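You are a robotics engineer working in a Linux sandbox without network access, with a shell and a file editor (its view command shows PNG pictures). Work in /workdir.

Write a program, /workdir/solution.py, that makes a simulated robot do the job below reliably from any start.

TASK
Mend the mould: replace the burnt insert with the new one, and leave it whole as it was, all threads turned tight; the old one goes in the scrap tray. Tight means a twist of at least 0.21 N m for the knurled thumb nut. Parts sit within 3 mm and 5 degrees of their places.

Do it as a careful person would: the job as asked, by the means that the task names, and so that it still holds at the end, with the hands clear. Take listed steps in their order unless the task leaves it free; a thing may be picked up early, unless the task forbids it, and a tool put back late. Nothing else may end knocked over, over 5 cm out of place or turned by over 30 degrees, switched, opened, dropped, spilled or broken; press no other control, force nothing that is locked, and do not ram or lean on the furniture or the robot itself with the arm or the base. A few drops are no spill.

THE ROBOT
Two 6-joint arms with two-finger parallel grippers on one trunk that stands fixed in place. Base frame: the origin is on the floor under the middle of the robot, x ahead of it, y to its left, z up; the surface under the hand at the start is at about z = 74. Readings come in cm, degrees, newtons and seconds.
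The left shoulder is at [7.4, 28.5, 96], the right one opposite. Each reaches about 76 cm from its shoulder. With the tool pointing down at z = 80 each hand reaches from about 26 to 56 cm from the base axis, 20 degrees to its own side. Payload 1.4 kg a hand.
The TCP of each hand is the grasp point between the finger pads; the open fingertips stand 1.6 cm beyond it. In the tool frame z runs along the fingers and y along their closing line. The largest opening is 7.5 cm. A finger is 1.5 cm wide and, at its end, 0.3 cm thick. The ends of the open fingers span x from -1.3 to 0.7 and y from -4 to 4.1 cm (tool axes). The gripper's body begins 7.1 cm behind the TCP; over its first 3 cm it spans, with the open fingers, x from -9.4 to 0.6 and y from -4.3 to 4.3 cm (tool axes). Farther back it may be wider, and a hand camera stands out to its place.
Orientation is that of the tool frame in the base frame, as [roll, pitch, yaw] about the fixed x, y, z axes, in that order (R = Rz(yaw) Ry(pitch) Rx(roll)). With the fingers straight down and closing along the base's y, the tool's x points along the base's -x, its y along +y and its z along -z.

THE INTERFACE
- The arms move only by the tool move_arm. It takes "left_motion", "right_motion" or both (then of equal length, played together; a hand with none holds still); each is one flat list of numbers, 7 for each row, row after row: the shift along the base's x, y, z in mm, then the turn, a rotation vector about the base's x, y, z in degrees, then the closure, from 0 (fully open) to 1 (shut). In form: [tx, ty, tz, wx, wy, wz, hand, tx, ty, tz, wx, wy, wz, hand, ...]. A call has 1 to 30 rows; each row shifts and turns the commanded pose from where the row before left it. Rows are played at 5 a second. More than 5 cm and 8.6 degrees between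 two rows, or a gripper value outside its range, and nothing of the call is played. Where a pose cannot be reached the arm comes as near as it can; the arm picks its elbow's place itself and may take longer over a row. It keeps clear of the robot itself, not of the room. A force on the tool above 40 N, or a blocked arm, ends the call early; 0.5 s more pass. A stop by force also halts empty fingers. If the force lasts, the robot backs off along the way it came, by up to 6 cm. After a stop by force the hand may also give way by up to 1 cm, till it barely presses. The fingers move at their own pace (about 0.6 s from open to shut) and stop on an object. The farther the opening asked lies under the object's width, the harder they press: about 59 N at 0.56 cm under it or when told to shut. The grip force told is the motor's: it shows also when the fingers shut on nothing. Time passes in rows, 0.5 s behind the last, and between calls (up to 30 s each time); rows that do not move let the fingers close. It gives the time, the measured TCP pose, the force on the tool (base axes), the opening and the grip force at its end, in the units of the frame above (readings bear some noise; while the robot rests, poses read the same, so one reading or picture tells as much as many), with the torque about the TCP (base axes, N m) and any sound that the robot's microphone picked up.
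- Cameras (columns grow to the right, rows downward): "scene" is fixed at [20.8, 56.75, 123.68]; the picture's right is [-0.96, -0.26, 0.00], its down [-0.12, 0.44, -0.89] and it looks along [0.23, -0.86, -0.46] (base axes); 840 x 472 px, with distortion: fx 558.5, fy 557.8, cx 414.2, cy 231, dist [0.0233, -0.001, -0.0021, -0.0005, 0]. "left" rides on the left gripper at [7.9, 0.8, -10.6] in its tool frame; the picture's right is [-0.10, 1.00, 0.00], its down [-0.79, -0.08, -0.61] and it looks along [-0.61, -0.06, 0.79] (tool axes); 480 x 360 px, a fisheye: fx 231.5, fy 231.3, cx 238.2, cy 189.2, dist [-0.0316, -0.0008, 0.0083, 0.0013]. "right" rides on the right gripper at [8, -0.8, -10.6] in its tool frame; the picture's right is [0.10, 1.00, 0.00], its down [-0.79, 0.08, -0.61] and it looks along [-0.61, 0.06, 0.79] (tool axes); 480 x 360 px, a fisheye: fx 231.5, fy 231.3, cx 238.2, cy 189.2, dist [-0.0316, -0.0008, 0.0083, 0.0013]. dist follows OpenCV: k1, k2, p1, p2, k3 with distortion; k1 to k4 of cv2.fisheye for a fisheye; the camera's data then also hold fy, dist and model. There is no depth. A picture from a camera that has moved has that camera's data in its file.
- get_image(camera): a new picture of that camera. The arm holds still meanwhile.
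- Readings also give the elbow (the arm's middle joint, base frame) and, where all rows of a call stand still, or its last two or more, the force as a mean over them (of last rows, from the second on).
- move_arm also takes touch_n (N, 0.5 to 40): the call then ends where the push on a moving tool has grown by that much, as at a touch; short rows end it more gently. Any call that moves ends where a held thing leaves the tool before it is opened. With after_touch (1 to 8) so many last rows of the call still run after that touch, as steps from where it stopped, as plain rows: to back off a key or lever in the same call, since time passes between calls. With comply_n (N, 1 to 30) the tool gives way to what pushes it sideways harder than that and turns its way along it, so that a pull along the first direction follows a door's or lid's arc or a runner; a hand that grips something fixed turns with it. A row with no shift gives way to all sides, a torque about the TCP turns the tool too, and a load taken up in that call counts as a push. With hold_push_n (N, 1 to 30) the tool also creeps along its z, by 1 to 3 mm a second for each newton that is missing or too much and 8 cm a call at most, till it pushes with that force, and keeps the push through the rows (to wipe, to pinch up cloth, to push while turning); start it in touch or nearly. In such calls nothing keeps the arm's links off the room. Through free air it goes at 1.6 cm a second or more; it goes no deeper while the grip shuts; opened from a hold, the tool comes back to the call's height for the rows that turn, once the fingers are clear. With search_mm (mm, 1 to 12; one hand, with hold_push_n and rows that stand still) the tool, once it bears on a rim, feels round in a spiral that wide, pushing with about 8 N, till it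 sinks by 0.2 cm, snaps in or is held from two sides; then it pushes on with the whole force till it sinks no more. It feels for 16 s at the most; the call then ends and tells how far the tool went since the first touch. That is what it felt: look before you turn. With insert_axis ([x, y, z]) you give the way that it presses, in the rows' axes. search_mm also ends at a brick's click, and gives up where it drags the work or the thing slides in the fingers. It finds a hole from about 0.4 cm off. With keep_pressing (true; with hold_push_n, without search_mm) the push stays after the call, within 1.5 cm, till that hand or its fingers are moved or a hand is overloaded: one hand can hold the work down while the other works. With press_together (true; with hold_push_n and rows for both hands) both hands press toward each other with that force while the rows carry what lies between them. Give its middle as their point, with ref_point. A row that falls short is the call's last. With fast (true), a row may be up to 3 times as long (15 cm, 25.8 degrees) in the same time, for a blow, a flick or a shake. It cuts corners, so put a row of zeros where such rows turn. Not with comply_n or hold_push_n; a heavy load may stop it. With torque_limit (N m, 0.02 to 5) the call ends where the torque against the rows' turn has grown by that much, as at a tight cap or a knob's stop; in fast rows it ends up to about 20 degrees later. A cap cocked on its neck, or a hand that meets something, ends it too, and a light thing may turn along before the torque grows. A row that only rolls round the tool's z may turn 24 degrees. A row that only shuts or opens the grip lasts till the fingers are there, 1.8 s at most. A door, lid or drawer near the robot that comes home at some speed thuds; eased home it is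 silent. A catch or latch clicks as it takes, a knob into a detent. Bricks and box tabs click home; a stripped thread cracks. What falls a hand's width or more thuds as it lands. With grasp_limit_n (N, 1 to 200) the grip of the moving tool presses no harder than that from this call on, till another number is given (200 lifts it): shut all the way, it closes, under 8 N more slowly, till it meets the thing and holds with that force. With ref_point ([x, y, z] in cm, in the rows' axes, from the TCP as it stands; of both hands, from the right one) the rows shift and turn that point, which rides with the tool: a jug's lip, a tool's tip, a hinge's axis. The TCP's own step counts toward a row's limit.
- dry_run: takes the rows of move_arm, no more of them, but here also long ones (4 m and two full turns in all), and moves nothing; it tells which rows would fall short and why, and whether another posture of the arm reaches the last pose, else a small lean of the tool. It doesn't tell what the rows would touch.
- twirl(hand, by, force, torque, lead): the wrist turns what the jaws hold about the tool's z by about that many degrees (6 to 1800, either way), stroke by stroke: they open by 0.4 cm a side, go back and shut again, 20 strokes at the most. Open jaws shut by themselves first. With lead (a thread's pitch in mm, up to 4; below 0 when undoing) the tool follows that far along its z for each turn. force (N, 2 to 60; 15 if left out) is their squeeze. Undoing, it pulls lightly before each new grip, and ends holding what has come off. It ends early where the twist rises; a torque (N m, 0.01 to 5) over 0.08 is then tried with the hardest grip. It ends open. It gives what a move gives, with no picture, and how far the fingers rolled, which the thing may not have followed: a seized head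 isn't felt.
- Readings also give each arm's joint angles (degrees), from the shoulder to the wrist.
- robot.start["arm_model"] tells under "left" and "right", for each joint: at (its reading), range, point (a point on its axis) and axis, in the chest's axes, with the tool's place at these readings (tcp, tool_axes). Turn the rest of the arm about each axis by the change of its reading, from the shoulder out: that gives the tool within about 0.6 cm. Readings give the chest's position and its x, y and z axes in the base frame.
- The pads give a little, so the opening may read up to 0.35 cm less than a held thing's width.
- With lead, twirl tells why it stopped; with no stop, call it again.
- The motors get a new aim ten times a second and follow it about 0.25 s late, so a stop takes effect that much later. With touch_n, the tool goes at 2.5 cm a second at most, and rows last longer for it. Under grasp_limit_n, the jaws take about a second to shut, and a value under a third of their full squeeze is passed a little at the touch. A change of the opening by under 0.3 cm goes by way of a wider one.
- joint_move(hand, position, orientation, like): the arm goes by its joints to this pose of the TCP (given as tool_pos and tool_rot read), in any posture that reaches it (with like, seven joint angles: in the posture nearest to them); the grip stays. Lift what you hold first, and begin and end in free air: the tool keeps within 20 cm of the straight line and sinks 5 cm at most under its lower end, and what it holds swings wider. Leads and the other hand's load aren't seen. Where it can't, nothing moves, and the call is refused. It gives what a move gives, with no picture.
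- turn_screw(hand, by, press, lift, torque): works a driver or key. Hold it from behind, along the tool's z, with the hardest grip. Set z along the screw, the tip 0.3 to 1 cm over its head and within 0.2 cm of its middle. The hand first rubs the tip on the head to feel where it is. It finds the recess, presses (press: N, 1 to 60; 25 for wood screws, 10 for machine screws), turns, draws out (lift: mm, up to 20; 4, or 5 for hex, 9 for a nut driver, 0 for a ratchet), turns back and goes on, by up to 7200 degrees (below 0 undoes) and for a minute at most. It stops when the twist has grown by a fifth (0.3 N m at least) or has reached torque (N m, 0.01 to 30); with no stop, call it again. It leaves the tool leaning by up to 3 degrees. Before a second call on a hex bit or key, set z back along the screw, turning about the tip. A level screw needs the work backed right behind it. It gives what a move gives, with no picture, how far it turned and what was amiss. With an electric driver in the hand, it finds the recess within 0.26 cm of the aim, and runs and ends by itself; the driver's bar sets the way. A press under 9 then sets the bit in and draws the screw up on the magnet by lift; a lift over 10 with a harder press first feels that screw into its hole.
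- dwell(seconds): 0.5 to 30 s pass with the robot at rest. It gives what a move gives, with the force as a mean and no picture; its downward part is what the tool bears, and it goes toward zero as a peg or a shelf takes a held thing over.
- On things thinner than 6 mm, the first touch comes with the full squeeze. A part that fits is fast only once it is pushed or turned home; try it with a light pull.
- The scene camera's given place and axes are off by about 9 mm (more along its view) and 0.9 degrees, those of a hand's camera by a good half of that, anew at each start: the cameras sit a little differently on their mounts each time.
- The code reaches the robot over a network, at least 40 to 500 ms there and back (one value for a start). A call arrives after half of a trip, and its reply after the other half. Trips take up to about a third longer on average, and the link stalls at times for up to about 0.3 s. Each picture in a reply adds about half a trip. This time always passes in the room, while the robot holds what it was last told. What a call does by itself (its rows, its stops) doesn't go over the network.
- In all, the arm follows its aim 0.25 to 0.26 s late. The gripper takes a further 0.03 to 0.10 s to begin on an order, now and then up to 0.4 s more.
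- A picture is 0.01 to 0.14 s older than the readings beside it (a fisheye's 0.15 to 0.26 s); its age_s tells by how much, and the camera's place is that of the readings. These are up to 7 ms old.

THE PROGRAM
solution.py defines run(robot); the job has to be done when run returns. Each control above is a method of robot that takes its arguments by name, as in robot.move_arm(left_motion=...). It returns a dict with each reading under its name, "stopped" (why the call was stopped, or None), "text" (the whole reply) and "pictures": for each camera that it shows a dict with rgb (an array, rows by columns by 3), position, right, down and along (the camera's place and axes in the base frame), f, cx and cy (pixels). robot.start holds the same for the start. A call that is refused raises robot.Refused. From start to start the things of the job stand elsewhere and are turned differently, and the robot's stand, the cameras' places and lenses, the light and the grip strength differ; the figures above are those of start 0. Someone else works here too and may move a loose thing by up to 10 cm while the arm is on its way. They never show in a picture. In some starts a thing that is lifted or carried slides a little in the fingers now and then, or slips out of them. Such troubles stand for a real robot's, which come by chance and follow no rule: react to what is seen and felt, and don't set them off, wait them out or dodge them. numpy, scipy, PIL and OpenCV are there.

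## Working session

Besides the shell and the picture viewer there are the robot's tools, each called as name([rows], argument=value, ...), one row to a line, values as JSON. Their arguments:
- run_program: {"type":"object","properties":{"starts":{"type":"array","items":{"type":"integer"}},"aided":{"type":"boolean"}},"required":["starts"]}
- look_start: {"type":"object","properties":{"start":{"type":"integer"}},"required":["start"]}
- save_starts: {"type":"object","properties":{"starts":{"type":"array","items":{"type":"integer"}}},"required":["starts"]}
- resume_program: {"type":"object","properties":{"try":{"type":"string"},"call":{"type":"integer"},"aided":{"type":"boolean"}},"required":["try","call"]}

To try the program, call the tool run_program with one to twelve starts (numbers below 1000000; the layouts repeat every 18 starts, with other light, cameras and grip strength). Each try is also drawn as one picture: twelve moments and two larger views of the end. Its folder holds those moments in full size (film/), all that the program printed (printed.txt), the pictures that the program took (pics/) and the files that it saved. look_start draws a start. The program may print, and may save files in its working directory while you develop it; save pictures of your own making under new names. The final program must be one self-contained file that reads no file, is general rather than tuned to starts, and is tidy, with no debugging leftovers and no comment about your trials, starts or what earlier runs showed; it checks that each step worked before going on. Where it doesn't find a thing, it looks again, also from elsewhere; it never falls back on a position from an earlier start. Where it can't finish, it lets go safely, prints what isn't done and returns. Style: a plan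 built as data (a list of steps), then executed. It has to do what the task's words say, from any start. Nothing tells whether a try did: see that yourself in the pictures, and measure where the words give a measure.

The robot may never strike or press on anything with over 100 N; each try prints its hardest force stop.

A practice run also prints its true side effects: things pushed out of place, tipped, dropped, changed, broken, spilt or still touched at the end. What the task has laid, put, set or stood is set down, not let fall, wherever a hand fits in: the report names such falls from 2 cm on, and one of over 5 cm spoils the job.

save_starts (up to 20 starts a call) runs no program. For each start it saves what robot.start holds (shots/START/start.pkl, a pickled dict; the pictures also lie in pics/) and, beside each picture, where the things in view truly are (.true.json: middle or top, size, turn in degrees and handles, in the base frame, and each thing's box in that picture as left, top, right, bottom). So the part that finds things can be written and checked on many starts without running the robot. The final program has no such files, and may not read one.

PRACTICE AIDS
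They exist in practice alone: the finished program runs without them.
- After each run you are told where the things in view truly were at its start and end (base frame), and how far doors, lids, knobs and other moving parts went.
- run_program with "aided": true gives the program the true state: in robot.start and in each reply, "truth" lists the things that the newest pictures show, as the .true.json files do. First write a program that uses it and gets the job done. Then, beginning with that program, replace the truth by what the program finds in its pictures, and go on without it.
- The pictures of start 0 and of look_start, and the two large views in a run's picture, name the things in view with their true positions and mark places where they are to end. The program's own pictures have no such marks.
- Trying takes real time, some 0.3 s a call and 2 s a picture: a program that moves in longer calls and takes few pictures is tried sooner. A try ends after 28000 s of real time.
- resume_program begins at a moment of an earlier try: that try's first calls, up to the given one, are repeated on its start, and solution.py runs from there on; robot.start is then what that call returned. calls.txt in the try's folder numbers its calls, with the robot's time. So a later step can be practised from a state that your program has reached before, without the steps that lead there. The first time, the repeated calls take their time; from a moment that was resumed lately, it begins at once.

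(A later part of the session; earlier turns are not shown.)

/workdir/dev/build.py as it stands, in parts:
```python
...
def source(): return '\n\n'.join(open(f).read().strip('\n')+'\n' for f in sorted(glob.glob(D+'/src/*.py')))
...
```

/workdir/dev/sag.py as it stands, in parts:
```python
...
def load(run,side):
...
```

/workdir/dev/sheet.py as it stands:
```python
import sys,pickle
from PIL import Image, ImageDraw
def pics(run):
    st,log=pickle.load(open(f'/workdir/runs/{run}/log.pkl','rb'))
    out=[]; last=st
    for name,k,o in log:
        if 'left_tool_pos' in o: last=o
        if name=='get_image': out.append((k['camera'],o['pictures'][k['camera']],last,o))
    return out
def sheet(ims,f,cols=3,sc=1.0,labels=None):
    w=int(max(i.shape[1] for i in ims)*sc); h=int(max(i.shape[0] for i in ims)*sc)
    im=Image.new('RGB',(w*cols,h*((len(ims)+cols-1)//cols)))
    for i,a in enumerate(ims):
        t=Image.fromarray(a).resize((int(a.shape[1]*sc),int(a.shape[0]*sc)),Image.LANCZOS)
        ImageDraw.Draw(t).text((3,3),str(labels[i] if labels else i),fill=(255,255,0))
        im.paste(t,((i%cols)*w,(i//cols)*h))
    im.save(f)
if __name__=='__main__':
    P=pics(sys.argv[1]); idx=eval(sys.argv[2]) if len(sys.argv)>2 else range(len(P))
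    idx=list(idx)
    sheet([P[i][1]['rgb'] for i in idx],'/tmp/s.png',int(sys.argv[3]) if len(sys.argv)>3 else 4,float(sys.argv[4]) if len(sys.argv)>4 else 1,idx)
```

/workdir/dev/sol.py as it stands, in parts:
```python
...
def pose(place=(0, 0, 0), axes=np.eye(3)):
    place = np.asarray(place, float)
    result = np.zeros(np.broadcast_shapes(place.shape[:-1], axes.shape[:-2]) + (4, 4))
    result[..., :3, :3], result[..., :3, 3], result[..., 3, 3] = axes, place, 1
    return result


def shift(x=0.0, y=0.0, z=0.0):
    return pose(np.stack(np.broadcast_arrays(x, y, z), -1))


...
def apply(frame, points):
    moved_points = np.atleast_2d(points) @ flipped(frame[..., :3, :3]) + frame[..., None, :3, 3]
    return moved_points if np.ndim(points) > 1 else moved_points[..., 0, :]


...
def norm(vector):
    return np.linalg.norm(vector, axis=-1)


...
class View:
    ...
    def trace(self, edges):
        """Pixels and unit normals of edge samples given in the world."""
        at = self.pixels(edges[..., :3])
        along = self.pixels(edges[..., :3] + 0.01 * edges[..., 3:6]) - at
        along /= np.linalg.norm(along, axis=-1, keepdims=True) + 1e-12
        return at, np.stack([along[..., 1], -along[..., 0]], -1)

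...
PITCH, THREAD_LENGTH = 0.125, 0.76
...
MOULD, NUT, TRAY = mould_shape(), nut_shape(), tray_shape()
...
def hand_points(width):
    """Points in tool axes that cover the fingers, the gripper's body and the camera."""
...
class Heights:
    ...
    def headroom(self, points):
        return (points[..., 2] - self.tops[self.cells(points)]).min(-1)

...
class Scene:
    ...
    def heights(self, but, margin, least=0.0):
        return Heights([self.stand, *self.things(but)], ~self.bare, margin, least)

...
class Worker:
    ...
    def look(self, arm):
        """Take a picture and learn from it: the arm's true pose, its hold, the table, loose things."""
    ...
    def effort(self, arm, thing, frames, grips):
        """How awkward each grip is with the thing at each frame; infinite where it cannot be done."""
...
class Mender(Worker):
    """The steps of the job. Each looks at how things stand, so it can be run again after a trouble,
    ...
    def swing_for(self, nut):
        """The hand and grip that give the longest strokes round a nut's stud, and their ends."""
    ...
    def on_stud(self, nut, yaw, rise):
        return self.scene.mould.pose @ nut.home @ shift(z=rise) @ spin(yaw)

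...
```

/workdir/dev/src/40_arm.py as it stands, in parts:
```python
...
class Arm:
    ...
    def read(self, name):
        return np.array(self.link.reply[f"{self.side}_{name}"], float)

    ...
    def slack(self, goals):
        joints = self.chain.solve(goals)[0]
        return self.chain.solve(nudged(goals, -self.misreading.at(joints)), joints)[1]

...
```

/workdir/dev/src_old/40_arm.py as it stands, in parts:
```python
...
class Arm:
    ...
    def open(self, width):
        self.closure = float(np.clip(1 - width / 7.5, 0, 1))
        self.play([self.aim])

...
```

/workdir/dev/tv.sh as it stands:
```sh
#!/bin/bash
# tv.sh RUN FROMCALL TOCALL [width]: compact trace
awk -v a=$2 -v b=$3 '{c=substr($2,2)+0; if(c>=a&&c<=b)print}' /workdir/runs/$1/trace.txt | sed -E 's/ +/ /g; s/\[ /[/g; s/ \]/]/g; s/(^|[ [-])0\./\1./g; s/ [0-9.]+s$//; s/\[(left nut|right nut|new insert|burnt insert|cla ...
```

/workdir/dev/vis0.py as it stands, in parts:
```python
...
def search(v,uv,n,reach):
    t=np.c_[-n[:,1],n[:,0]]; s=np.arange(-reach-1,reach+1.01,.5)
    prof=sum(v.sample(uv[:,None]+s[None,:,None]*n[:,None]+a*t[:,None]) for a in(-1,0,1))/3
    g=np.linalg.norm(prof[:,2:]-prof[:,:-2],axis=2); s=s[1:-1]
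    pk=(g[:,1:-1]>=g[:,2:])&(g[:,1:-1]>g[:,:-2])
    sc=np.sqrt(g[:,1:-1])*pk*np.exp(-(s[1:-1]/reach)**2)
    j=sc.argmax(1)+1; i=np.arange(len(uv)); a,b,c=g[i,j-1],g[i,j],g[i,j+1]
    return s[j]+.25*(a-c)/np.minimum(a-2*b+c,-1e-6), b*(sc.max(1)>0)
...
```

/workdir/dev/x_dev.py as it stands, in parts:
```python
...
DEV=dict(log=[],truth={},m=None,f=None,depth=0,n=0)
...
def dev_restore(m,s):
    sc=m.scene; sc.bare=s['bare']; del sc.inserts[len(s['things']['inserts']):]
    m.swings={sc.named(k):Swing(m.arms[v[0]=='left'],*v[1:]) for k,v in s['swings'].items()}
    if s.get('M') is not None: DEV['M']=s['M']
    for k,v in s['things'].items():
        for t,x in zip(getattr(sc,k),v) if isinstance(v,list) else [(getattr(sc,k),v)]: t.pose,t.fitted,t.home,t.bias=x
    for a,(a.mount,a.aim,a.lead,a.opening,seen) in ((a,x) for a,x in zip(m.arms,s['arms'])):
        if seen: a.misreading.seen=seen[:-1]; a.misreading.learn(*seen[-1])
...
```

```bash
cd /workdir/dev; for s in 112 119 125 120; do echo == $s; grep -n "tighten\|T 0\.[2-9]\|T -0\.[2-9]" ../runs/013_start$s/trace.txt | sed -E 's/ +/ /g' | cut -c1-170 | tail -22; done
```

```text
== 112
309: 743.0 c339 play -> lag [-0.2 0.04 -0.19 0.57 0.23 -1.62] yaw -124 z 81.40 F [ 3.3 -2.8 0.8] T 0.20 w 2.8
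310: 748.0 c340 tighten 
313: 752.3 c343 play -> lag [ 0.01 0.05 0.33 0.01 0.06 -2.99] yaw 66 z 81.07 F [-0.2 -0.8 0. ] T 0.33 w 2.75
314: 753.7 c344 play -> lag [ 0.03 0.08 0.35 -0.01 0.08 -3.68] yaw 60 z 81.07 F [-0.2 0.1 0.6] T 0.46 w 2.75
315: 755.7 c345 tighten -> True [left nut true [47.5, 5.8, 80.1] yaw -106.0 tilt 0 est-true [0. 0. 0.79] lean 0.0]
373: 925.4 c411 play -> lag [-0.12 -0.13 -0.34 -0.03 0.44 -1.76] yaw -84 z 81.64 F [3. 1.1 2.5] T 0.24 w 2.76
374: 930.4 c412 tighten 
378: 935.6 c416 play -> lag [-0.02 0.05 -0.1 0.02 0.05 -2.58] yaw 99 z 81.63 F [ 0.9 -0.6 0.3] T 0.30 w 2.78
379: 937.0 c417 play -> lag [-0.03 0.01 -0.08 -0.02 0.09 -2.48] yaw 93 z 81.64 F [ 1.4 -1.2 0.9] T 0.29 w 2.78
380: 938.4 c418 play -> lag [-0.06 -0.04 -0.08 -0.18 0.06 -2.39] yaw 87 z 81.66 F [2.2 0.5 1.6] T 0.24 w 2.77
382: 941.2 c420 play -> lag [-0.17 -0.19 -0.03 -0.31 0.52 -3.23] yaw 76 z 81.64 F [ 2.3 -0.4 -0.2] T 0.37 w 2.71
383: 942.6 c421 play -> lag [-0.23 -0.16 -0.03 -0.13 0.61 -4.11] yaw 71 z 81.65 F [ 2. -1.5 -0.1] T 0.53 w 2.72
384: 944.5 c422 tighten -> True [right nut true [47.5, -19.8, 80.1] yaw -5.0 tilt 0 est-true [0. 0. 0.79] lean 0.0]
== 119
390: 943.1 c423 play -> lag [-0.12 -0.01 -0.09 0.33 -0.19 -1.86] yaw -133 z 81.44 F [-5.4 2. 0.6] T 0.32 w 2.78
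391: 947.9 c424 tighten 
393: 950.3 c426 play -> lag [-0. 0.04 0.39 -0. -0.28 -2.07] yaw 61 z 81.18 F [-1.3 0.1 1.2] T 0.21 w 2.84
396: 954.5 c429 play -> lag [-0.13 -0.04 0.39 -0.15 -0.08 -3.14] yaw 44 z 81.20 F [ 2.1 -2.5 0.2] T 0.36 w 2.74
397: 955.9 c430 play -> lag [-0.14 -0.02 0.4 0.02 -0.02 -3.92] yaw 39 z 81.19 F [-0.3 -0.8 -0.3] T 0.48 w 2.73
398: 957.9 c431 tighten -> True [left nut true [47.5, 0.8, 80.1] yaw -96.0 tilt 0 est-true [0. 0. 0.79] lean 0.0]
452:1116.0 c490 play -> lag [ 0.07 -0.1 -0.18 0.22 -0.08 -1.6 ] yaw -91 z 81.41 F [-2.3 -0.3 -0.1] T 0.30 w 2.77
453:1121.0 c491 tighten 
456:1124.8 c494 play -> lag [-0.04 0.04 -0.03 0.17 0.06 -2.18] yaw 97 z 81.37 F [-0.3 -1.3 -0.3] T 0.25 w 2.79
457:1126.2 c495 play -> lag [-0.04 0.01 -0.01 0.02 -0.03 -2.11] yaw 91 z 81.37 F [ 0.3 -0.1 -0.3] T 0.24 w 2.81
458:1127.6 c496 play -> lag [-0.08 -0.03 -0. -0.05 -0.08 -2.02] yaw 85 z 81.38 F [ 0.9 0. -0.4] T 0.20 w 2.8
459:1129.1 c497 play -> lag [-0.08 -0.14 0.05 -0.23 0.02 -2.42] yaw 80 z 81.35 F [-1.2 -0.5 1. ] T 0.31 w 2.72
460:1130.5 c498 play -> lag [-0.13 -0.09 0.05 -0.13 0.27 -3.38] yaw 75 z 81.37 F [ 1.9 -0.1 0.1] T 0.41 w 2.71
461:1132.0 c499 play -> lag [-0.17 -0.09 0.06 -0.05 0.45 -4.25] yaw 70 z 81.37 F [ 1.9 -0.7 -0.2] T 0.54 w 2.72
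462:1134.0 c500 tighten -> True [right nut true [47.5, -24.8, 80.1] yaw -4.0 tilt 0 est-true [0. 0. 0.79] lean 0.0]
== 125
296: 832.7 c356 play -> lag [-0.3 0.22 -0.21 0.21 0.1 -1.45] yaw -34 z 81.32 F [-2.3 -4. 0.1] T 0.31 w 2.77
297: 837.0 c357 tighten 
300: 841.1 c360 play -> lag [-0.11 -0.28 0.26 -0.66 0.54 -1.49] yaw 89 z 80.89 F [4.6 1.5 0.3] T 0.27 w 2.76
301: 842.6 c361 play -> lag [-0.17 -0.34 0.29 -0.74 0.84 -3.28] yaw 85 z 80.85 F [ 1.7 0.2 -0.5] T 0.36 w 2.75
302: 844.1 c362 play -> lag [-0.19 -0.38 0.29 -0.73 1.23 -3.81] yaw 79 z 80.84 F [ 1.5 0.9 -0.5] T 0.46 w 2.76
303: 846.2 c363 tighten -> True [left nut true [52.5, -4.2, 80.1] yaw 3.0 tilt 0 est-true [ 0. -0. 0.78] lean 0.0]
358:1023.5 c426 play -> lag [-0.07 0.08 -0.35 -0.05 0.36 -2.37] yaw -97 z 81.45 F [-0.1 0.2 0.3] T 0.36 w 2.78
359:1028.7 c427 tighten 
362:1033.3 c430 play -> lag [-0.01 0.1 0.04 0.2 -0.11 -2.31] yaw 91 z 81.32 F [ 1. 0.1 -0.1] T 0.26 w 2.76
363:1034.8 c431 play -> lag [-0.04 0.11 0.04 0.22 -0.12 -3.12] yaw 86 z 81.33 F [ 0.7 -1.7 0.1] T 0.43 w 2.75
364:1036.4 c432 play -> lag [-0.05 0.11 0.03 0.34 -0.25 -4.03] yaw 81 z 81.34 F [ 1.1 -0.9 0.1] T 0.53 w 2.76
365:1038.5 c433 tighten -> True [right nut true [52.5, -29.8, 80.1] yaw -146.0 tilt 0 est-true [0. 0. 0.78] lean 0.0]
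== 120
247: 684.5 c312 play -> lag [-0.05 0.21 -0.21 0.91 0.1 -1.78] yaw -113 z 81.56 F [ 0. -1.1 0.8] T 0.22 w 2.78
248: 688.7 c313 tighten 
250: 691.0 c315 play -> lag [-0.06 -0.07 0.06 -0.07 -0.04 -1.29] yaw 36 z 81.55 F [-3.3 1.7 0.3] T 0.20 w 2.77
252: 693.7 c317 play -> lag [-0.22 -0.03 0.03 0.18 0.62 -3.69] yaw 26 z 81.58 F [ 0.2 -0.9 -0.3] T 0.41 w 2.73
253: 695.1 c318 play -> lag [-0.33 0.01 0.04 0.35 0.87 -4.5 ] yaw 21 z 81.58 F [-1.5 -1.1 0.7] T 0.60 w 2.74
254: 697.1 c319 tighten -> True [left nut true [47.5, 0.8, 80.1] yaw -137.0 tilt 0 est-true [-0. -0. 0.78] lean 0.0]
306: 869.5 c382 play -> lag [-0.11 0.29 -0.2 1.36 0.5 -2.85] yaw -89 z 81.53 F [ 1.5 -1.2 0.9] T 0.45 w 2.78
307: 874.5 c383 tighten 
310: 878.8 c386 play -> lag [-0.02 0.15 0.05 0.46 -0.01 -1.37] yaw 97 z 81.55 F [-1. -0.9 -0.5] T 0.25 w 2.73
311: 880.1 c387 play -> lag [-0.05 0.22 0.03 0.89 -0.09 -3.39] yaw 93 z 81.58 F [ 1.1 -0.1 -0.2] T 0.45 w 2.73
312: 881.5 c388 play -> lag [-0.01 0.24 0.04 1.15 0.17 -3.93] yaw 88 z 81.59 F [ 1.8 -1.1 -0.5] T 0.60 w 2.74
313: 883.5 c389 tighten -> True [right nut true [47.5, -24.8, 80.1] yaw -103.0 tilt 0 est-true [0. 0. 0.78] lean 0.0]
```

```bash
cd /workdir/dev; cat > slips.py <<'E'
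import pickle,sys,glob,numpy as np
for d in sorted(glob.glob('/workdir/runs/0[1-9]*')):
    try: start,log=pickle.load(open(d+'/log.pkl','rb'))
    except Exception: continue
    for i,(c,k,r) in enumerate(log):
        if r.get('stopped') and 'left the tool' in r['stopped']:
            side='left' if 'left_motion' in k else 'right'
            j=i-1
            while log[j][2].get(side+'_grip_force',99)>10: j-=1
            j+=1
            while side+'_grip_force' not in log[j][2]: j+=1
            g=log[j][2]
            print(d[-12:],i+1,'t since grasp %.1f'%(r['time_s']-g['time_s']),'from',g[side+'_tool_pos'],'at',r[side+'_tool_pos'],'w',g[side+'_width'],r[side+'_width'],r['stopped'][:20],[l for l in r['text'].split('\n') if 'sound' in l or 'thud' in l])
E
python3 slips.py; grep -h "hold True" ../runs/013_*/trace.txt | wc -l; cat ../runs/013_start116/calls.txt | sed -n 265,272p | cut -c1-200
```

```text
/012_start16 242 t since grasp 2.9 from [27.78, -13.77, 77.69] at [28.16, -13.54, 80.6] w 1.19 0.38 stopped in row 12 (r []
013_start109 234 t since grasp 3.4 from [29.78, -18.36, 78.08] at [30.27, -18.11, 81.0] w 1.2 0.39 stopped in row 13 (r []
013_start114 211 t since grasp 37.6 from [52.72, -25.31, 78.34] at [46.51, -1.48, 81.74] w 3.19 2.33 stopped in row 4 (ri []
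013_start116 232 t since grasp 10.5 from [36.55, -29.4, 77.95] at [39.88, -33.92, 83.84] w 3.16 2.39 stopped in row 26 (r []
013_start116 269 t since grasp 7.8 from [26.31, -11.04, 77.89] at [45.62, -11.61, 86.67] w 1.19 0.36 stopped in row 14 (r []
013_start117 246 t since grasp 3.3 from [31.93, -13.25, 77.88] at [32.57, -13.01, 80.88] w 1.19 0.34 stopped in row 13 (r []
519
265 701.1 s move_arm
266 702.4 s move_arm
267 705.7 s move_arm
268 706.1 s get_image
269 710.2 s move_arm
270 711.7 s move_arm
271 715.0 s move_arm
272 715.4 s get_image
```

```bash
cd /workdir/dev; cat mock.py | head -60; cat t3.py | head -40; cat build.py; ./tv.sh 013_start116 150 166 200 | tail -12
```

```text
"""Offline smoke test: ideal perception, crude contact. python3 mock.py "[0,3]" """
import build,pickle,sys,time,json,glob; exec(build.source())
np.set_printoptions(precision=2,suppress=True,linewidth=200)
class V: sure=hold_seen=True
class R:
    class Refused(Exception): pass
    def __init__(s,st):
        s.start=st; s.r={k:v for k,v in st.items() if k!='pictures'}; s.cmd={}; s.t=0; s.n=0; s.thing=None; s.turn={}
    def move_arm(s,fast=False,**k):
        (key,rows),=k.items(); side=key[:-7]; arm=s.m.arms[side=='left']; rows=np.array(rows).reshape(-1,7); c=s.cmd.get(side,arm.reading)
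        assert len(rows)<=30 and norm(rows[:,:3]).max()<=(150 if fast else 50) and norm(rows[:,3:6]).max()<=(25.8 if fast else 8.6)
        for x in rows: c=nudged(c,np.r_[x[:3]/10,x[3:6]])
        s.cmd[side]=c; q,sl=arm.chain.solve(c[None]); s.t+=.2*len(rows)+.8; s.n+=1
        T=c; o=(1-rows[-1,6])*7.5; th=s.thing; tw=.03
        if sl[0]<-50: print('   unreachable aim',c[:3,3],q)
        if th and o<th.shape.width and th.shape is NUT and th.fitted|(arm.load is None):
            s.turn[th]=s.turn.get(th,0)+rows[:,5].sum()
            if s.turn[th]<0: tw=min(-s.turn[th]*.015,.5); s.turn[th]=max(s.turn[th],-33)
        if arm.load:
            g,rise=arm.chain.yielding(q,apply(arm.hold,arm.load.shape.middle)); T=arm.chain.forward(q-g*arm.load.shape.weight)[0][0]
            P=T@arm.hold; H=s.m.scene.mould.pose@arm.load.home; at=norm(P[:2,3]-H[:2,3])<1.5
            floor=H[2,3]+(.76 if arm.load.shape is NUT else 0) if at else 74+.4*(norm(P[:2,3]-s.m.scene.tray.pose[:2,3])<5)
            if P[2,3]<floor and not arm.load.fitted: T=arm.chain.forward(q-g*(arm.load.shape.weight-(floor-P[2,3])/rise))[0][0]
            if arm.load.shape is NUT and arm.load.fitted and s.turn.get(th,0)<2180: T=arm.reading
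        s.r[side+'_tool_pos']=T[:3,3]; s.r[side+'_tool_rot']=Rotation.from_matrix(T[:3,:3]).as_euler('xyz',degrees=True)
        j=np.array(s.r[side+'_joint angles']); j[arm.chain.used]=q[0]; s.r[side+'_joint angles']=j
        s.r['time_s']=s.t; s.r[side+'_width']=max(o,th.shape.width-.05) if th else o; s.r[side+'_wrist_torque']=[0,0,tw]
        return dict(s.r,stopped=None,text='')
def look(self,arm):
    if arm.load: arm.load.pose=arm.tool@arm.hold
    return V()
Worker.look=look; Scene.locate=lambda *a:True; Scene.vacant=lambda *a:True
Scene.measure_rise=lambda s,v,t:np.r_[0,0,max(r.turn.get(t,0),0)/360*PITCH,0,0,0]
_c=Worker.clasp
def clasp(self,arm,thing,*a): r.thing=thing; _c(self,arm,thing,*a)
Worker.clasp=clasp
import os; os.chdir('/tmp'); exec(open('/workdir/dev/x_dev.py').read().replace('_look','_look2').replace('def look(','def look2(').replace('Worker.look=look','Worker.look=look2')); V.eye=None
for s in eval(sys.argv[1]):
    st=pickle.load(open(f'/workdir/shots/{s}/start.pkl','rb')); r=R(st); r.m=m=Mender(r); sc=m.scene; T={}
    for f in glob.glob(f'/workdir/shots/{s}/**/*.true.json',recursive=True):
        d=json.load(open(f)); d=d if isinstance(d,list) else d['things']
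        for t in d:
            if t['name']!='insert' or t['centre'][2]<77: T[t['name']]=t
    if 'insert' not in T or 'scrap tray' not in T: print(s,'incomplete'); continue
    P=lambda t:shift(*t['centre'][:2],74)@spin(t['yaw']+90)
    sc.set_mould(P(T['clamp bar'])); sc.burnt.home=sc.spare.home=sc.inserts.pop(1).home; sc.put_home(sc.burnt)
    sc.spare.pose=P(T['insert']); sc.tray.pose=P(T['scrap tray']); F=Heights.FLOOR; my=sc.mould.pose[1,3]
    sc.bare=(F[...,0]>17)&(F[...,0]<sc.mould.pose[0,3]+(20 if s in(15,3,10,17) else 14))&(F[...,1]>my-42)&(F[...,1]<47)|(F[...,0]>17)&(F[...,0]<72)&(F[...,1]>my+18)&(F[...,1]<47); sc.bare&=norm(F[...,:2]-(25.5,my+25))>2.3
    t=time.time(); out=[]; DEV['m']=m; DEV['f']=open('/tmp/trace.txt','w')
    for step in PLAN[1:]:
        ok=carry_out(m,step); out.append(f"{ok}:{r.t:.0f}")
        if not ok: break
    print(s,*out,r.n,f"{time.time()-t:.0f}s")
import build,pickle,sys,time,json,glob; exec(build.source())
np.set_printoptions(precision=1,suppress=True,linewidth=200)
class R: Refused=RuntimeError
def pz(T): return f"({T[0,3]:.0f},{T[1,3]:.0f}) y{heading(T):.0f} t{-np.degrees(np.arcsin(T[2,0])):.0f}"
for s in eval(sys.argv[1]):
    st=pickle.load(open(f'/workdir/shots/{s}/start.pkl','rb')); r=R(); r.start=st; m=Mender(r); sc=m.scene; T={}
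    for f in glob.glob(f'/workdir/shots/{s}/**/*.true.json',recursive=True):
        d=json.load(open(f)); d=d if isinstance(d,list) else d['things']
        for t in d:
            if t['name']!='insert' or t['centre'][2]<77: T[t['name']]=t
    if 'insert' not in T or 'scrap tray' not in T: print(s,'incomplete'); continue
    P=lambda t:shift(*t['centre'][:2],74)@spin(t['yaw']+90)
    sc.set_mould(P(T['clamp bar'])); sc.burnt.home=sc.spare.home=sc.inserts.pop(1).home; sc.put_home(sc.burnt)
    sc.spare.pose=P(T['insert']); sc.tray.pose=P(T['scrap tray']); F=Heights.FLOOR; my=sc.mould.pose[1,3]
    sc.bare=(F[...,0]>17)&(F[...,0]<sc.mould.pose[0,3]+(20 if s in(15,3,10,17) else 14))&(F[...,1]>my-42)&(F[...,1]<47)|(F[...,0]>17)&(F[...,0]<72)&(F[...,1]>my+18)&(F[...,1]<47); sc.bare&=norm(F[...,:2]-(25.5,my+25))>2.3
    t=time.time(); out=[]
    for nut in sc.nuts:
        w=m.swing_for(nut); out.append(f"{w.arm.side[0]} t{180-lean(w.grip):.0f} {w.high-w.low:.0f}")
        nut.pose=m.on_stud(nut,w.high,0); w.arm.load,w.arm.hold=nut,inverse(w.grip); fr,c=m.parking(nut,nut.pose,w.high+span(90,15)); c=c+m.effort(w.arm,nut,fr,w.grip[None])[:,0]; nut.pose=fr[c.argmin()]; nut.fitted=False; out[-1]+=pz(nut.pose@w.grip)
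    def bring(th,*a):
        for _ in range(3):
            try: leg,d=m.route(th,*a)
            except Trouble as e: out.append('XXX '+str(e)); return
            out.append(f"{th.name[:5]} {leg.arm.side[0]} {leg.cost:.0f} {pz(leg.source@leg.grip)}>{pz(leg.goal@leg.grip)}"); th.pose=leg.goal
            if d: break
    fr,c=m.parking(sc.bar,sc.bar.pose,span(60,15)); bring(sc.bar,fr,c+.05*abs(heading(fr)))
    x,y,yaw=grid(span(1,1),span(1,1),np.arange(0,360,15)).T; bring(sc.burnt,sc.tray.pose@shift(x,y,.4)@spin(yaw),1.5*np.hypot(x,y))
    bring(sc.spare,sc.mould.pose@sc.spare.home)
    print(s,' | '.join(out),f"{time.time()-t:.0f}s")
import glob,sys,os
D=os.path.dirname(os.path.abspath(__file__))
def source(): return '\n\n'.join(open(f).read().strip('\n')+'\n' for f in sorted(glob.glob(D+'/src/*.py')))
if __name__=='__main__':
    s=source(); open(D+'/sol.py','w').write(s)
    for f in sys.argv[1:]: s+='\n\n'+open(f).read()
    open(D+'/../solution.py','w').write(s)
c157 clasp -> w 2.76 55.2N [T [47.5, .8, 80.9] yaw -146.0 tilt 0 est-true [. -. -.05] lean .0]
c158 play -> lag [-.04 .07 .02 .3 .04 .36] yaw 112 z 82.45 F [-3.9 -3.3 -1.1] T .00 w 2.76
c160 look r [47.02 1.13 84.86] yaw 113 tilt 10 .90/210 [-.06 -.05 . .01 .08 .08] hold True [-.15 .03 -.11 -.31 .03 .05] [T [47.6, 1.0, 83.8] yaw 4.0 tilt 1 est-true [-.07 .09 -.16] lean .7]
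c160 lift -> True [T [47.6, 1.0, 83.8] yaw 4.0 tilt 1 est-true [-.07 .09 -.16] lean .7]
c160 set_down left nut [36. 8. 74.] yaw 113 tilt -0
c162 look r [36.44 7.86 81.3] yaw 113 tilt 10 None [. . . . . .] hold True [.01 -.01 . -.17 -.08 .04] [T [37.4, 8.0, 80.0] yaw 4.0 tilt 1 est-true [-.09 .3 .08] lean .9]
c164 lower -> [0] -.02 off [. .08 -.02 .35 -. -.14] F [.6 1.1 2.1]
c166 look r [36.08 7.44 78.98] yaw 112 tilt 10 None [. . . . . .]
c166 locate -> True left nut:0.95/58 [T [37.1, 7.9, 75.0] yaw 4.0 tilt 0 est-true [-.06 .14 .13] lean .2]
c166 STEP 3 lift off the clamp bar
c166 route -> clamp bar right cost 5.4 direct True from [47.41 -11.75 82.04] yaw 93 tilt 8 to [26.01 -12.27 77.77] yaw 93 tilt 8
c166 approach clamp bar
```

```bash
cd /workdir/dev; cat > st.py <<'E'
import build,pickle,sys,time,json,glob; exec(build.source()); exec(open('x_dev.py').read())
class R:
    Refused=RuntimeError
def load(run,step):
    start,old=pickle.load(open(f"/workdir/runs/{run}/states.pkl",'rb')); r=R(); r.start=start; m=Mender(r); dev_restore(m,old[step][2]); DEV['m']=m; return m
E
cat > /tmp/a.py <<'E'
exec(open('st.py').read())
m=load('013_start116',7); nut=m.scene.nuts[1]; sw=m.swing_for(nut); print(nut.pose[:3,3],sw.low,sw.high)
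for y in (sw.high,sw.high-5,sw.high-10,sw.low):
    g=m.on_stud(nut,y,THREAD_LENGTH); t=g@sw.grip
    print(y,m.effort(sw.arm,nut,g,sw.grip[None]),sw.arm.slack(t[None]),sw.arm.slack(shift(z=4.2)@t[None]),m.scene.heights([nut],.25).headroom(apply(t,hand_points(4.3))))
print(m.effort(sw.arm,nut,nut.pose@NUT.alike,sw.grip[None]).T)
E
PYTHONPATH=. python3 /tmp/a.py
```

```text
Traceback (most recent call last):
  File "/tmp/a.py", line 1, in <module>
    exec(open('st.py').read())
    ~~~~^^^^^^^^^^^^^^^^^^^^^^
  File "<string>", line 1, in <module>
  File "<string>", line 9, in <module>
ModuleNotFoundError: No module named 'cv2'
```

```bash
cd /workdir/dev; echo $PYTHONPATH; PYTHONPATH=.:$PYTHONPATH python3 /tmp/a.py
```

```text
[36.    8.04 74.07] -40.21136700136657 109.78863299863343
109.78863299863343 [[inf]] [9.81] [-99.] 1.3424759482830808
104.78863299863343 [[inf]] [9.9] [-99.] 1.3424759482830808
99.78863299863343 [[inf]] [9.99] [0.36] 2.1424790000408933
-40.21136700136657 [[inf]] [9.83] [-99.] 1.3424759482830808
[[0.32 0.32 0.32 3.05  inf  inf  inf  inf  inf  inf  inf  inf  inf 1.27 0.28 0.28 0.29 0.3  0.3  0.31 0.31 0.32 0.32 0.32]]
```

```bash
cd /workdir/dev; cat > /tmp/a.py <<'E'
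import pickle,numpy as np
np.set_printoptions(precision=2,suppress=True,linewidth=200)
start,log=pickle.load(open('/workdir/runs/013_start114/log.pkl','rb'))
for i in range(207,215):
    c,k,r=log[i]
    print(i+1,c,r.get('time_s'),r.get('right_tool_pos'),r.get('right_tool_rot'),r.get('right_contact_force'),r.get('right_wrist_torque'),r.get('right_width'),r.get('right_joint angles'))
    for s in('right_motion','left_motion'):
        if s in k and 208<i<212: print(np.array(k[s]).reshape(-1,7)[:14])
print(log[211][2]['text'])
print(start['arm_model']['right']['range'])
E
python3 /tmp/a.py
```

```text
208 move_arm 510.4 [43.57, -1.23, 80.46] [175.8, 3.2, 177.9] [2.1, 0.5, -3.6] [-0.02, 0.05, -0.02] 3.19 [33.8, 56.9, 0.0, 60.1, 58.0, 88.5, 35.9]
209 get_image None None None None None None None
210 move_arm 514.8 [47.09, -0.97, 79.18] [176.2, 0.4, -177.8] [-24.3, -15.3, 12.6] [0.35, -1.43, -0.67] 3.25 [31.7, 81.8, 0.0, 14.2, 81.8, 86.8, 29.6]
[[ 0.9  -1.6  -0.8  -0.31  4.83  1.48  0.68]
 [ 0.9  -1.6  -0.8  -0.3   4.82  1.48  0.68]
 [-2.5   3.6   0.    1.78  1.25 -0.67  0.68]
 [-3.9  -0.3   0.   -0.16  2.01 -1.32  0.68]
 [-1.6  -3.3   0.   -1.66  0.79 -1.19  0.68]
 [ 1.9  -2.7   0.   -1.36 -0.94 -0.48  0.68]
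 [ 3.    0.3   0.    0.13 -1.47  0.34  0.68]
 [ 1.    2.4   0.    1.19 -0.52  0.84  0.68]
 [-1.4   1.8   0.    0.89  0.69  0.8   0.68]
 [-1.9  -0.3   0.   -0.16  0.95  0.38  0.68]
 [-0.5  -1.5   0.   -0.75  0.25 -0.13  0.68]
 [ 0.8  -0.9   0.   -0.45 -0.43 -0.4   0.68]
 [ 0.9   0.3   0.    0.15 -0.44 -0.33  0.68]
 [ 0.    0.6   0.    0.3   0.   -0.06  0.68]]
211 move_arm 516.5 [46.51, -1.48, 81.74] [176.9, -0.2, -178.5] [-0.1, -0.3, -2.2] [0.03, 0.05, 0.0] 2.33 [31.6, 80.7, 0.0, 10.5, 87.4, 87.2, 30.1]
[[ -2.3   -1.2   19.9    0.47  -0.53  -0.04   0.68]
 [ -2.3   -1.2   19.9    0.47  -0.53  -0.04   0.68]
 [ -2.3   -1.2   19.8    0.47  -0.53  -0.04   0.68]
 [ -2.3   -1.2   19.9    0.47  -0.53  -0.05   0.68]
 [ -1.5  -13.1    1.1   -1.14   2.04   0.24   0.68]
 [ -9.8  -18.2   -0.8   -0.11   0.63   0.02   0.68]
 [ -9.7  -18.4   -1.1   -0.16   0.61   0.02   0.68]
 [ -9.6  -18.6   -1.3   -0.18   0.57   0.02   0.68]
 [ -9.6  -18.6   -1.4   -0.19   0.57   0.02   0.68]
 [ -9.7  -18.7   -1.3   -0.2    0.57   0.01   0.68]
 [ -9.7  -18.7   -1.4   -0.2    0.57   0.01   0.68]
 [ -9.7  -18.7   -1.3   -0.2    0.58  -0.01   0.68]
 [ -9.7  -18.7   -1.1   -0.21   0.58  -0.     0.68]
 [ -9.8  -18.7   -1.1   -0.21   0.59  -0.01   0.68]]
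212 move_arm 518.3 [47.89, -0.61, 86.42] [173.5, 5.5, -178.6] [0.0, 0.1, 1.2] [0.02, -0.06, 0.01] 2.33 [31.6, 74.7, 0.0, 11.5, 85.8, 87.1, 30.1]
[[0.   0.   0.   0.   0.   0.   0.68]
 [0.   0.   0.   0.   0.   0.   0.68]
 [0.   0.   8.   0.   0.   0.   0.68]
 [0.   0.   8.   0.   0.   0.   0.68]
 [0.   0.   8.   0.   0.   0.   0.68]
 [0.   0.   8.   0.   0.   0.   0.68]]
213 move_arm 519.7 [46.68, -1.37, 84.14] [175.9, 1.2, -178.5] [0.5, -0.6, 0.9] [0.0, -0.03, -0.03] 7.5 [31.6, 76.2, 0.0, 14.0, 86.7, 87.1, 30.1]
214 move_arm 522.2 [42.03, -12.97, 92.64] [-180.0, 4.0, -160.6] [-2.3, -0.2, -1.0] [0.03, -0.05, -0.01] 7.5 [24.9, 35.5, 0.0, 69.6, 70.9, 90.4, 5.5]
215 get_image None None None None None None None
time_s: 518.3
left_tool_pos: [25.71, 32.65, 97.86]
left_tool_rot: [-179.6, -4.1, -179.8]
left_contact_force: [-0.4, -0.3, -0.6]
left_wrist_torque: [0.04, 0.02, 0.03]
left_width: 4.68
left_grip_force: 0.1
left_joint angles: [-6.3, -2.7, 0.0, 108.5, 78.4, 90.1, -6.1]
left_elbow: [6.61, 30.18, 122.5]
right_tool_pos: [47.89, -0.61, 86.42]
right_tool_rot: [173.5, 5.5, -178.6]
right_contact_force: [0.0, 0.1, 1.2]
right_wrist_torque: [0.02, -0.06, 0.01]
right_width: 2.33
right_grip_force: 0.0
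right_joint angles: [31.6, 74.7, 0.0, 11.5, 85.8, 87.1, 30.1]
right_elbow: [29.45, -15.78, 103.11]
right hand out of reach, approached as far as the arm can: row 5 (row 5: joint 4 at its end (1 is at the shoulder); short by 0.9 cm and 0.0 degrees)
right joints allow a turn about the tool's z of: [90.0, 0.0]
chest position: [0.0, 0.0, 96.0]
chest axes: [[1.0, 0.0, 0.0], [0.0, 1.0, 0.0], [0.0, 0.0, 1.0]]
stops so far: 1, the hardest at 112 N
[[-148.0, 173.0], [-88.0, 118.0], [0.0, 0.0], [2.0, 175.0], [-88.0, 88.0], [2.0, 178.0], [-118.0, 118.0]]
```

```bash
cd /workdir/dev; cat > /tmp/a.py <<'E'
import re,glob,numpy as np
np.set_printoptions(precision=2,suppress=True,linewidth=200)
for d in sorted(glob.glob('/workdir/runs/013*')):
    prev=''; n=0; errs={}
    for l in open(d+'/trace.txt'):
        m=re.search(r'c(\d+) .*look.*hold (\w+) \[([^\]]*)\] \[(.*?) true \[([^\]]*)\] yaw (\S+) tilt (\d+) est-true \[([^\]]*)\]',l)
        if m:
            h=np.array(m[3].split(),float); e=np.array(m[8].split(),float)
            contact=any(w in prev for w in('lower','wiggle','play'))
            if d[-3:]=='109' and 250<int(m[1])<415: continue
            if (np.linalg.norm(h[:3])>.22 or abs(h[4])>2.5 or m[2]=='False'): print(d[-3:],m[1],m[4],'CONTACT' if contact else 'air',m[2],h,'err',e,'tilt',m[7])
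        prev=l
E
python3 /tmp/a.py
```

```text
109 118 left nut CONTACT True [-0.22 -0.04 -0.16  0.16 -0.   -0.03] err [ 0.05  0.07 -0.14] tilt 0
109 167 clamp bar air True [ 0.03 -0.01  0.22  0.07  0.29 -0.04] err [-0.02 -0.04  0.15] tilt 1
109 181 burnt insert air True [-0.1   0.04  0.21  0.08  1.37  0.14] err [ 0.24 -0.01 -0.11] tilt 0
110 167 clamp bar air True [ 0.3   0.01 -0.09 -0.18 -0.7   0.03] err [-0.01 -0.34  0.04] tilt 0
110 225 new insert CONTACT True [-0.99  0.    0.44 -0.   -7.76  0.18] err [ 1.01  0.07 -0.43] tilt 1
110 229 new insert CONTACT True [ 0.94 -0.05 -0.63  0.44  5.77 -0.36] err [ 0.06 -0.01 -0.04] tilt 5
110 251 clamp bar CONTACT True [-0.51  0.    0.07 -0.34  1.12 -0.13] err [-0.03  0.53 -0.08] tilt 1
110 258 clamp bar air True [ 0.49  0.01 -0.22 -0.04 -1.01  0.06] err [-0.02  0.05  0.02] tilt 1
110 262 clamp bar air True [-0.47 -0.02  0.13  0.2   1.61 -0.12] err [-0.04  0.61 -0.12] tilt 0
110 267 clamp bar CONTACT True [ 0.47 -0.   -0.13  0.07 -1.74  0.11] err [-0.05  0.08  0.01] tilt 2
112 180 burnt insert air True [ 0.14 -0.01 -0.07 -0.21  9.34  0.13] err [ 0.22  0.04 -0.04] tilt 0
112 182 burnt insert air True [-0.44 -0.01  0.3  -0.42 -9.67  0.11] err [ 0.29  0.26 -0.07] tilt 9
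112 213 new insert CONTACT True [ 0.92 -0.05 -0.77 -0.07  4.8  -0.21] err [-0.68 -0.07  0.7 ] tilt 1
112 224 new insert air True [-0.94  0.05  0.8  -0.01 -7.2   0.02] err [0.03 0.06 0.09] tilt 6
112 270 left nut air True [-0.05 -0.01  0.51  0.21  0.94 -0.04] err [-0.12 -0.2  -0.21] tilt 2
112 272 left nut air True [-0.27 -0.01  0.22  0.07 -6.02 -0.01] err [ 0.4  -0.12 -0.35] tilt 2
112 281 left nut air True [ 0.33 -0.02 -0.23 -0.16  6.42  0.03] err [-0.09 -0.11 -0.15] tilt 3
113 181 burnt insert air True [-0.34 -0.04  0.34  0.06  0.69 -0.08] err [ 0.38  0.05 -0.23] tilt 0
114 209 new insert CONTACT True [ -0.84  -0.07  -0.35   0.31 -11.3    0.06] err [ 0.53 -0.08  0.3 ] tilt 1
116 175 clamp bar air True [ 0.12  0.   -0.27  0.13  1.09 -0.11] err [ 0.03 -0.02  0.26] tilt 0
116 177 clamp bar air True [-0.13  0.04  0.23 -0.13 -1.27  0.26] err [0.03 0.14 0.03] tilt 2
116 191 burnt insert air True [0.1  0.02 0.57 0.1  1.43 0.14] err [ 0.06  0.04 -0.01] tilt 2
116 288 clamp bar CONTACT True [ 0.53 -0.02 -0.33  0.13 -0.37 -0.06] err [ 0.05 -0.53  0.4 ] tilt 0
116 292 clamp bar CONTACT True [-0.21  0.04  0.36 -0.19 -1.27  0.2 ] err [ 0.   -0.35  0.04] tilt 0
119 167 clamp bar air True [ 0.41  0.03 -0.17 -0.14 -0.96  0.3 ] err [ 0.01 -0.4   0.04] tilt 0
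119 169 clamp bar air True [-0.39  0.    0.14  0.28  0.94 -0.13] err [ 0.06  0.02 -0.01] tilt 1
119 272 clamp bar CONTACT True [-0.51  0.01  0.18 -0.11  0.82 -0.12] err [ 0.01  0.54 -0.19] tilt 0
119 279 clamp bar CONTACT True [ 0.59 -0.03 -0.29  0.06 -0.79  0.12] err [-0.02  0.11  0.  ] tilt 1
119 287 clamp bar CONTACT True [-0.57  0.01  0.19 -0.01  0.89 -0.14] err [-0.04  0.66 -0.12] tilt 0
119 291 clamp bar air True [ 0.56 -0.03 -0.19  0.18 -0.99  0.17] err [ 0.03  0.15 -0.02] tilt 1
119 321 clamp bar CONTACT True [ 0.41 -0.03 -0.16  0.16 -0.51  0.11] err [ 0.08 -0.48  0.32] tilt 1
119 325 clamp bar CONTACT True [-0.28  0.    0.07  0.02  0.94 -0.21] err [ 0.1  -0.08  0.3 ] tilt 0
119 345 clamp bar air True [-0.06  0.12  0.27 -1.19 -1.75  0.25] err [ 0.04 -0.04  0.29] tilt 3
119 349 clamp bar CONTACT True [-0.33  0.01  0.06 -0.12  1.25 -0.11] err [0.06 0.33 0.45] tilt 1
125 213 burnt insert air True [-0.01 -0.02 -0.09  0.08  4.41 -0.03] err [ 0.08 -0.16  0.04] tilt 1
125 215 burnt insert air True [-0.06 -0.    0.06  0.03 -4.98 -0.06] err [ 0.03 -0.01 -0.06] tilt 4
125 268 clamp bar air True [ 0.27 -0.   -0.08 -0.02 -0.89  0.11] err [-0.   -0.33  0.09] tilt 1
125 272 clamp bar air True [-0.27  0.01  0.08 -0.27  0.74 -0.07] err [-0.01 -0.03 -0.01] tilt 1
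125 277 clamp bar air True [ 0.27 -0.01 -0.07  0.24 -0.87  0.14] err [ 0.02 -0.28  0.02] tilt 0
125 279 clamp bar CONTACT True [-0.38  0.02  0.14 -0.31  0.79 -0.02] err [ 0.02  0.14 -0.06] tilt 1
```

```bash
cd /workdir/dev; cat ov.py; cat sh.py; python3 ov.py 013_start116 "[264,286]" "clamp bar" "(190,0,330,280)" 4 2
```

```text
"""overlay: python3 ov.py RUN "[calls]" name crop scale -> /tmp/s.png"""
import build,sys,pickle,json; exec(build.source())
from sh import picmap
from PIL import Image
from sheet import sheet
def getview(run,c,M=None):
    M=M or picmap(run); f=M[c]; j=json.load(open(f[:-4]+'.json')); j['rgb']=np.array(Image.open(f).convert('RGB')); v=View(j)
    v.eye,poses=pickle.load(open(f'/workdir/runs/{run}/views.pkl','rb'))[c]; return v,poses
SH={'mould':MOULD,'clamp bar':BAR,'right nut':NUT,'left nut':NUT,'insert':INSERT,'new insert':INSERT,'burnt insert':BURNT,'scrap tray':TRAY}
if __name__=='__main__':
    run=sys.argv[1]; x0,y0,x1,y1=eval(sys.argv[4]); k=int(sys.argv[5]); ims=[]; cs=eval(sys.argv[2])
    for c in cs:
        v,poses=getview(run,c); im=cv2.resize(v.rgb[y0:y1,x0:x1].astype(np.uint8),None,fx=k,fy=k,interpolation=cv2.INTER_CUBIC)
        for n,P in poses:
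            if sys.argv[3] in n or sys.argv[3]=='all':
                for p in v.pixels(moved(P,SH[n].visible(P,v.eye[:3,3]))[:,:3]): cv2.circle(im,tuple(np.round((p-(x0,y0)+.5)*k-.5).astype(int).tolist()),1,(255,0,255),-1)
        ims.append(im)
    sheet(ims,'/tmp/s.png',min(len(ims),int(sys.argv[6]) if len(sys.argv)>6 else 3),1,cs)
import sys,glob,pickle,numpy as np
from PIL import Image
from sheet import sheet
def picmap(run):
    st,log=pickle.load(open(f'/workdir/runs/{run}/log.pkl','rb'))
    fs=sorted((f for f in glob.glob(f'/workdir/runs/{run}/pics/*.png') if not f.split('/')[-1].startswith('000_')),key=lambda f:int(f.split('/')[-1].split('_')[0]))
    n0=st.get('n0',0); calls=[n0+i+1 for i,(c,k,o) in enumerate(log) if c=='get_image']
    return dict(zip(calls[::-1],fs[::-1]))
if __name__=='__main__':
    run=sys.argv[1]; idx=eval(sys.argv[2]); M=picmap(run)
    ims=[np.array(Image.open(M[i]).convert('RGB')) for i in idx]
    if len(sys.argv)>5: x0,y0,x1,y1=eval(sys.argv[5]); ims=[i[y0:y1,x0:x1] for i in ims]
    sheet(ims,'/tmp/s.png',int(sys.argv[3]) if len(sys.argv)>3 else 3,float(sys.argv[4]) if len(sys.argv)>4 else 1,list(idx))
```

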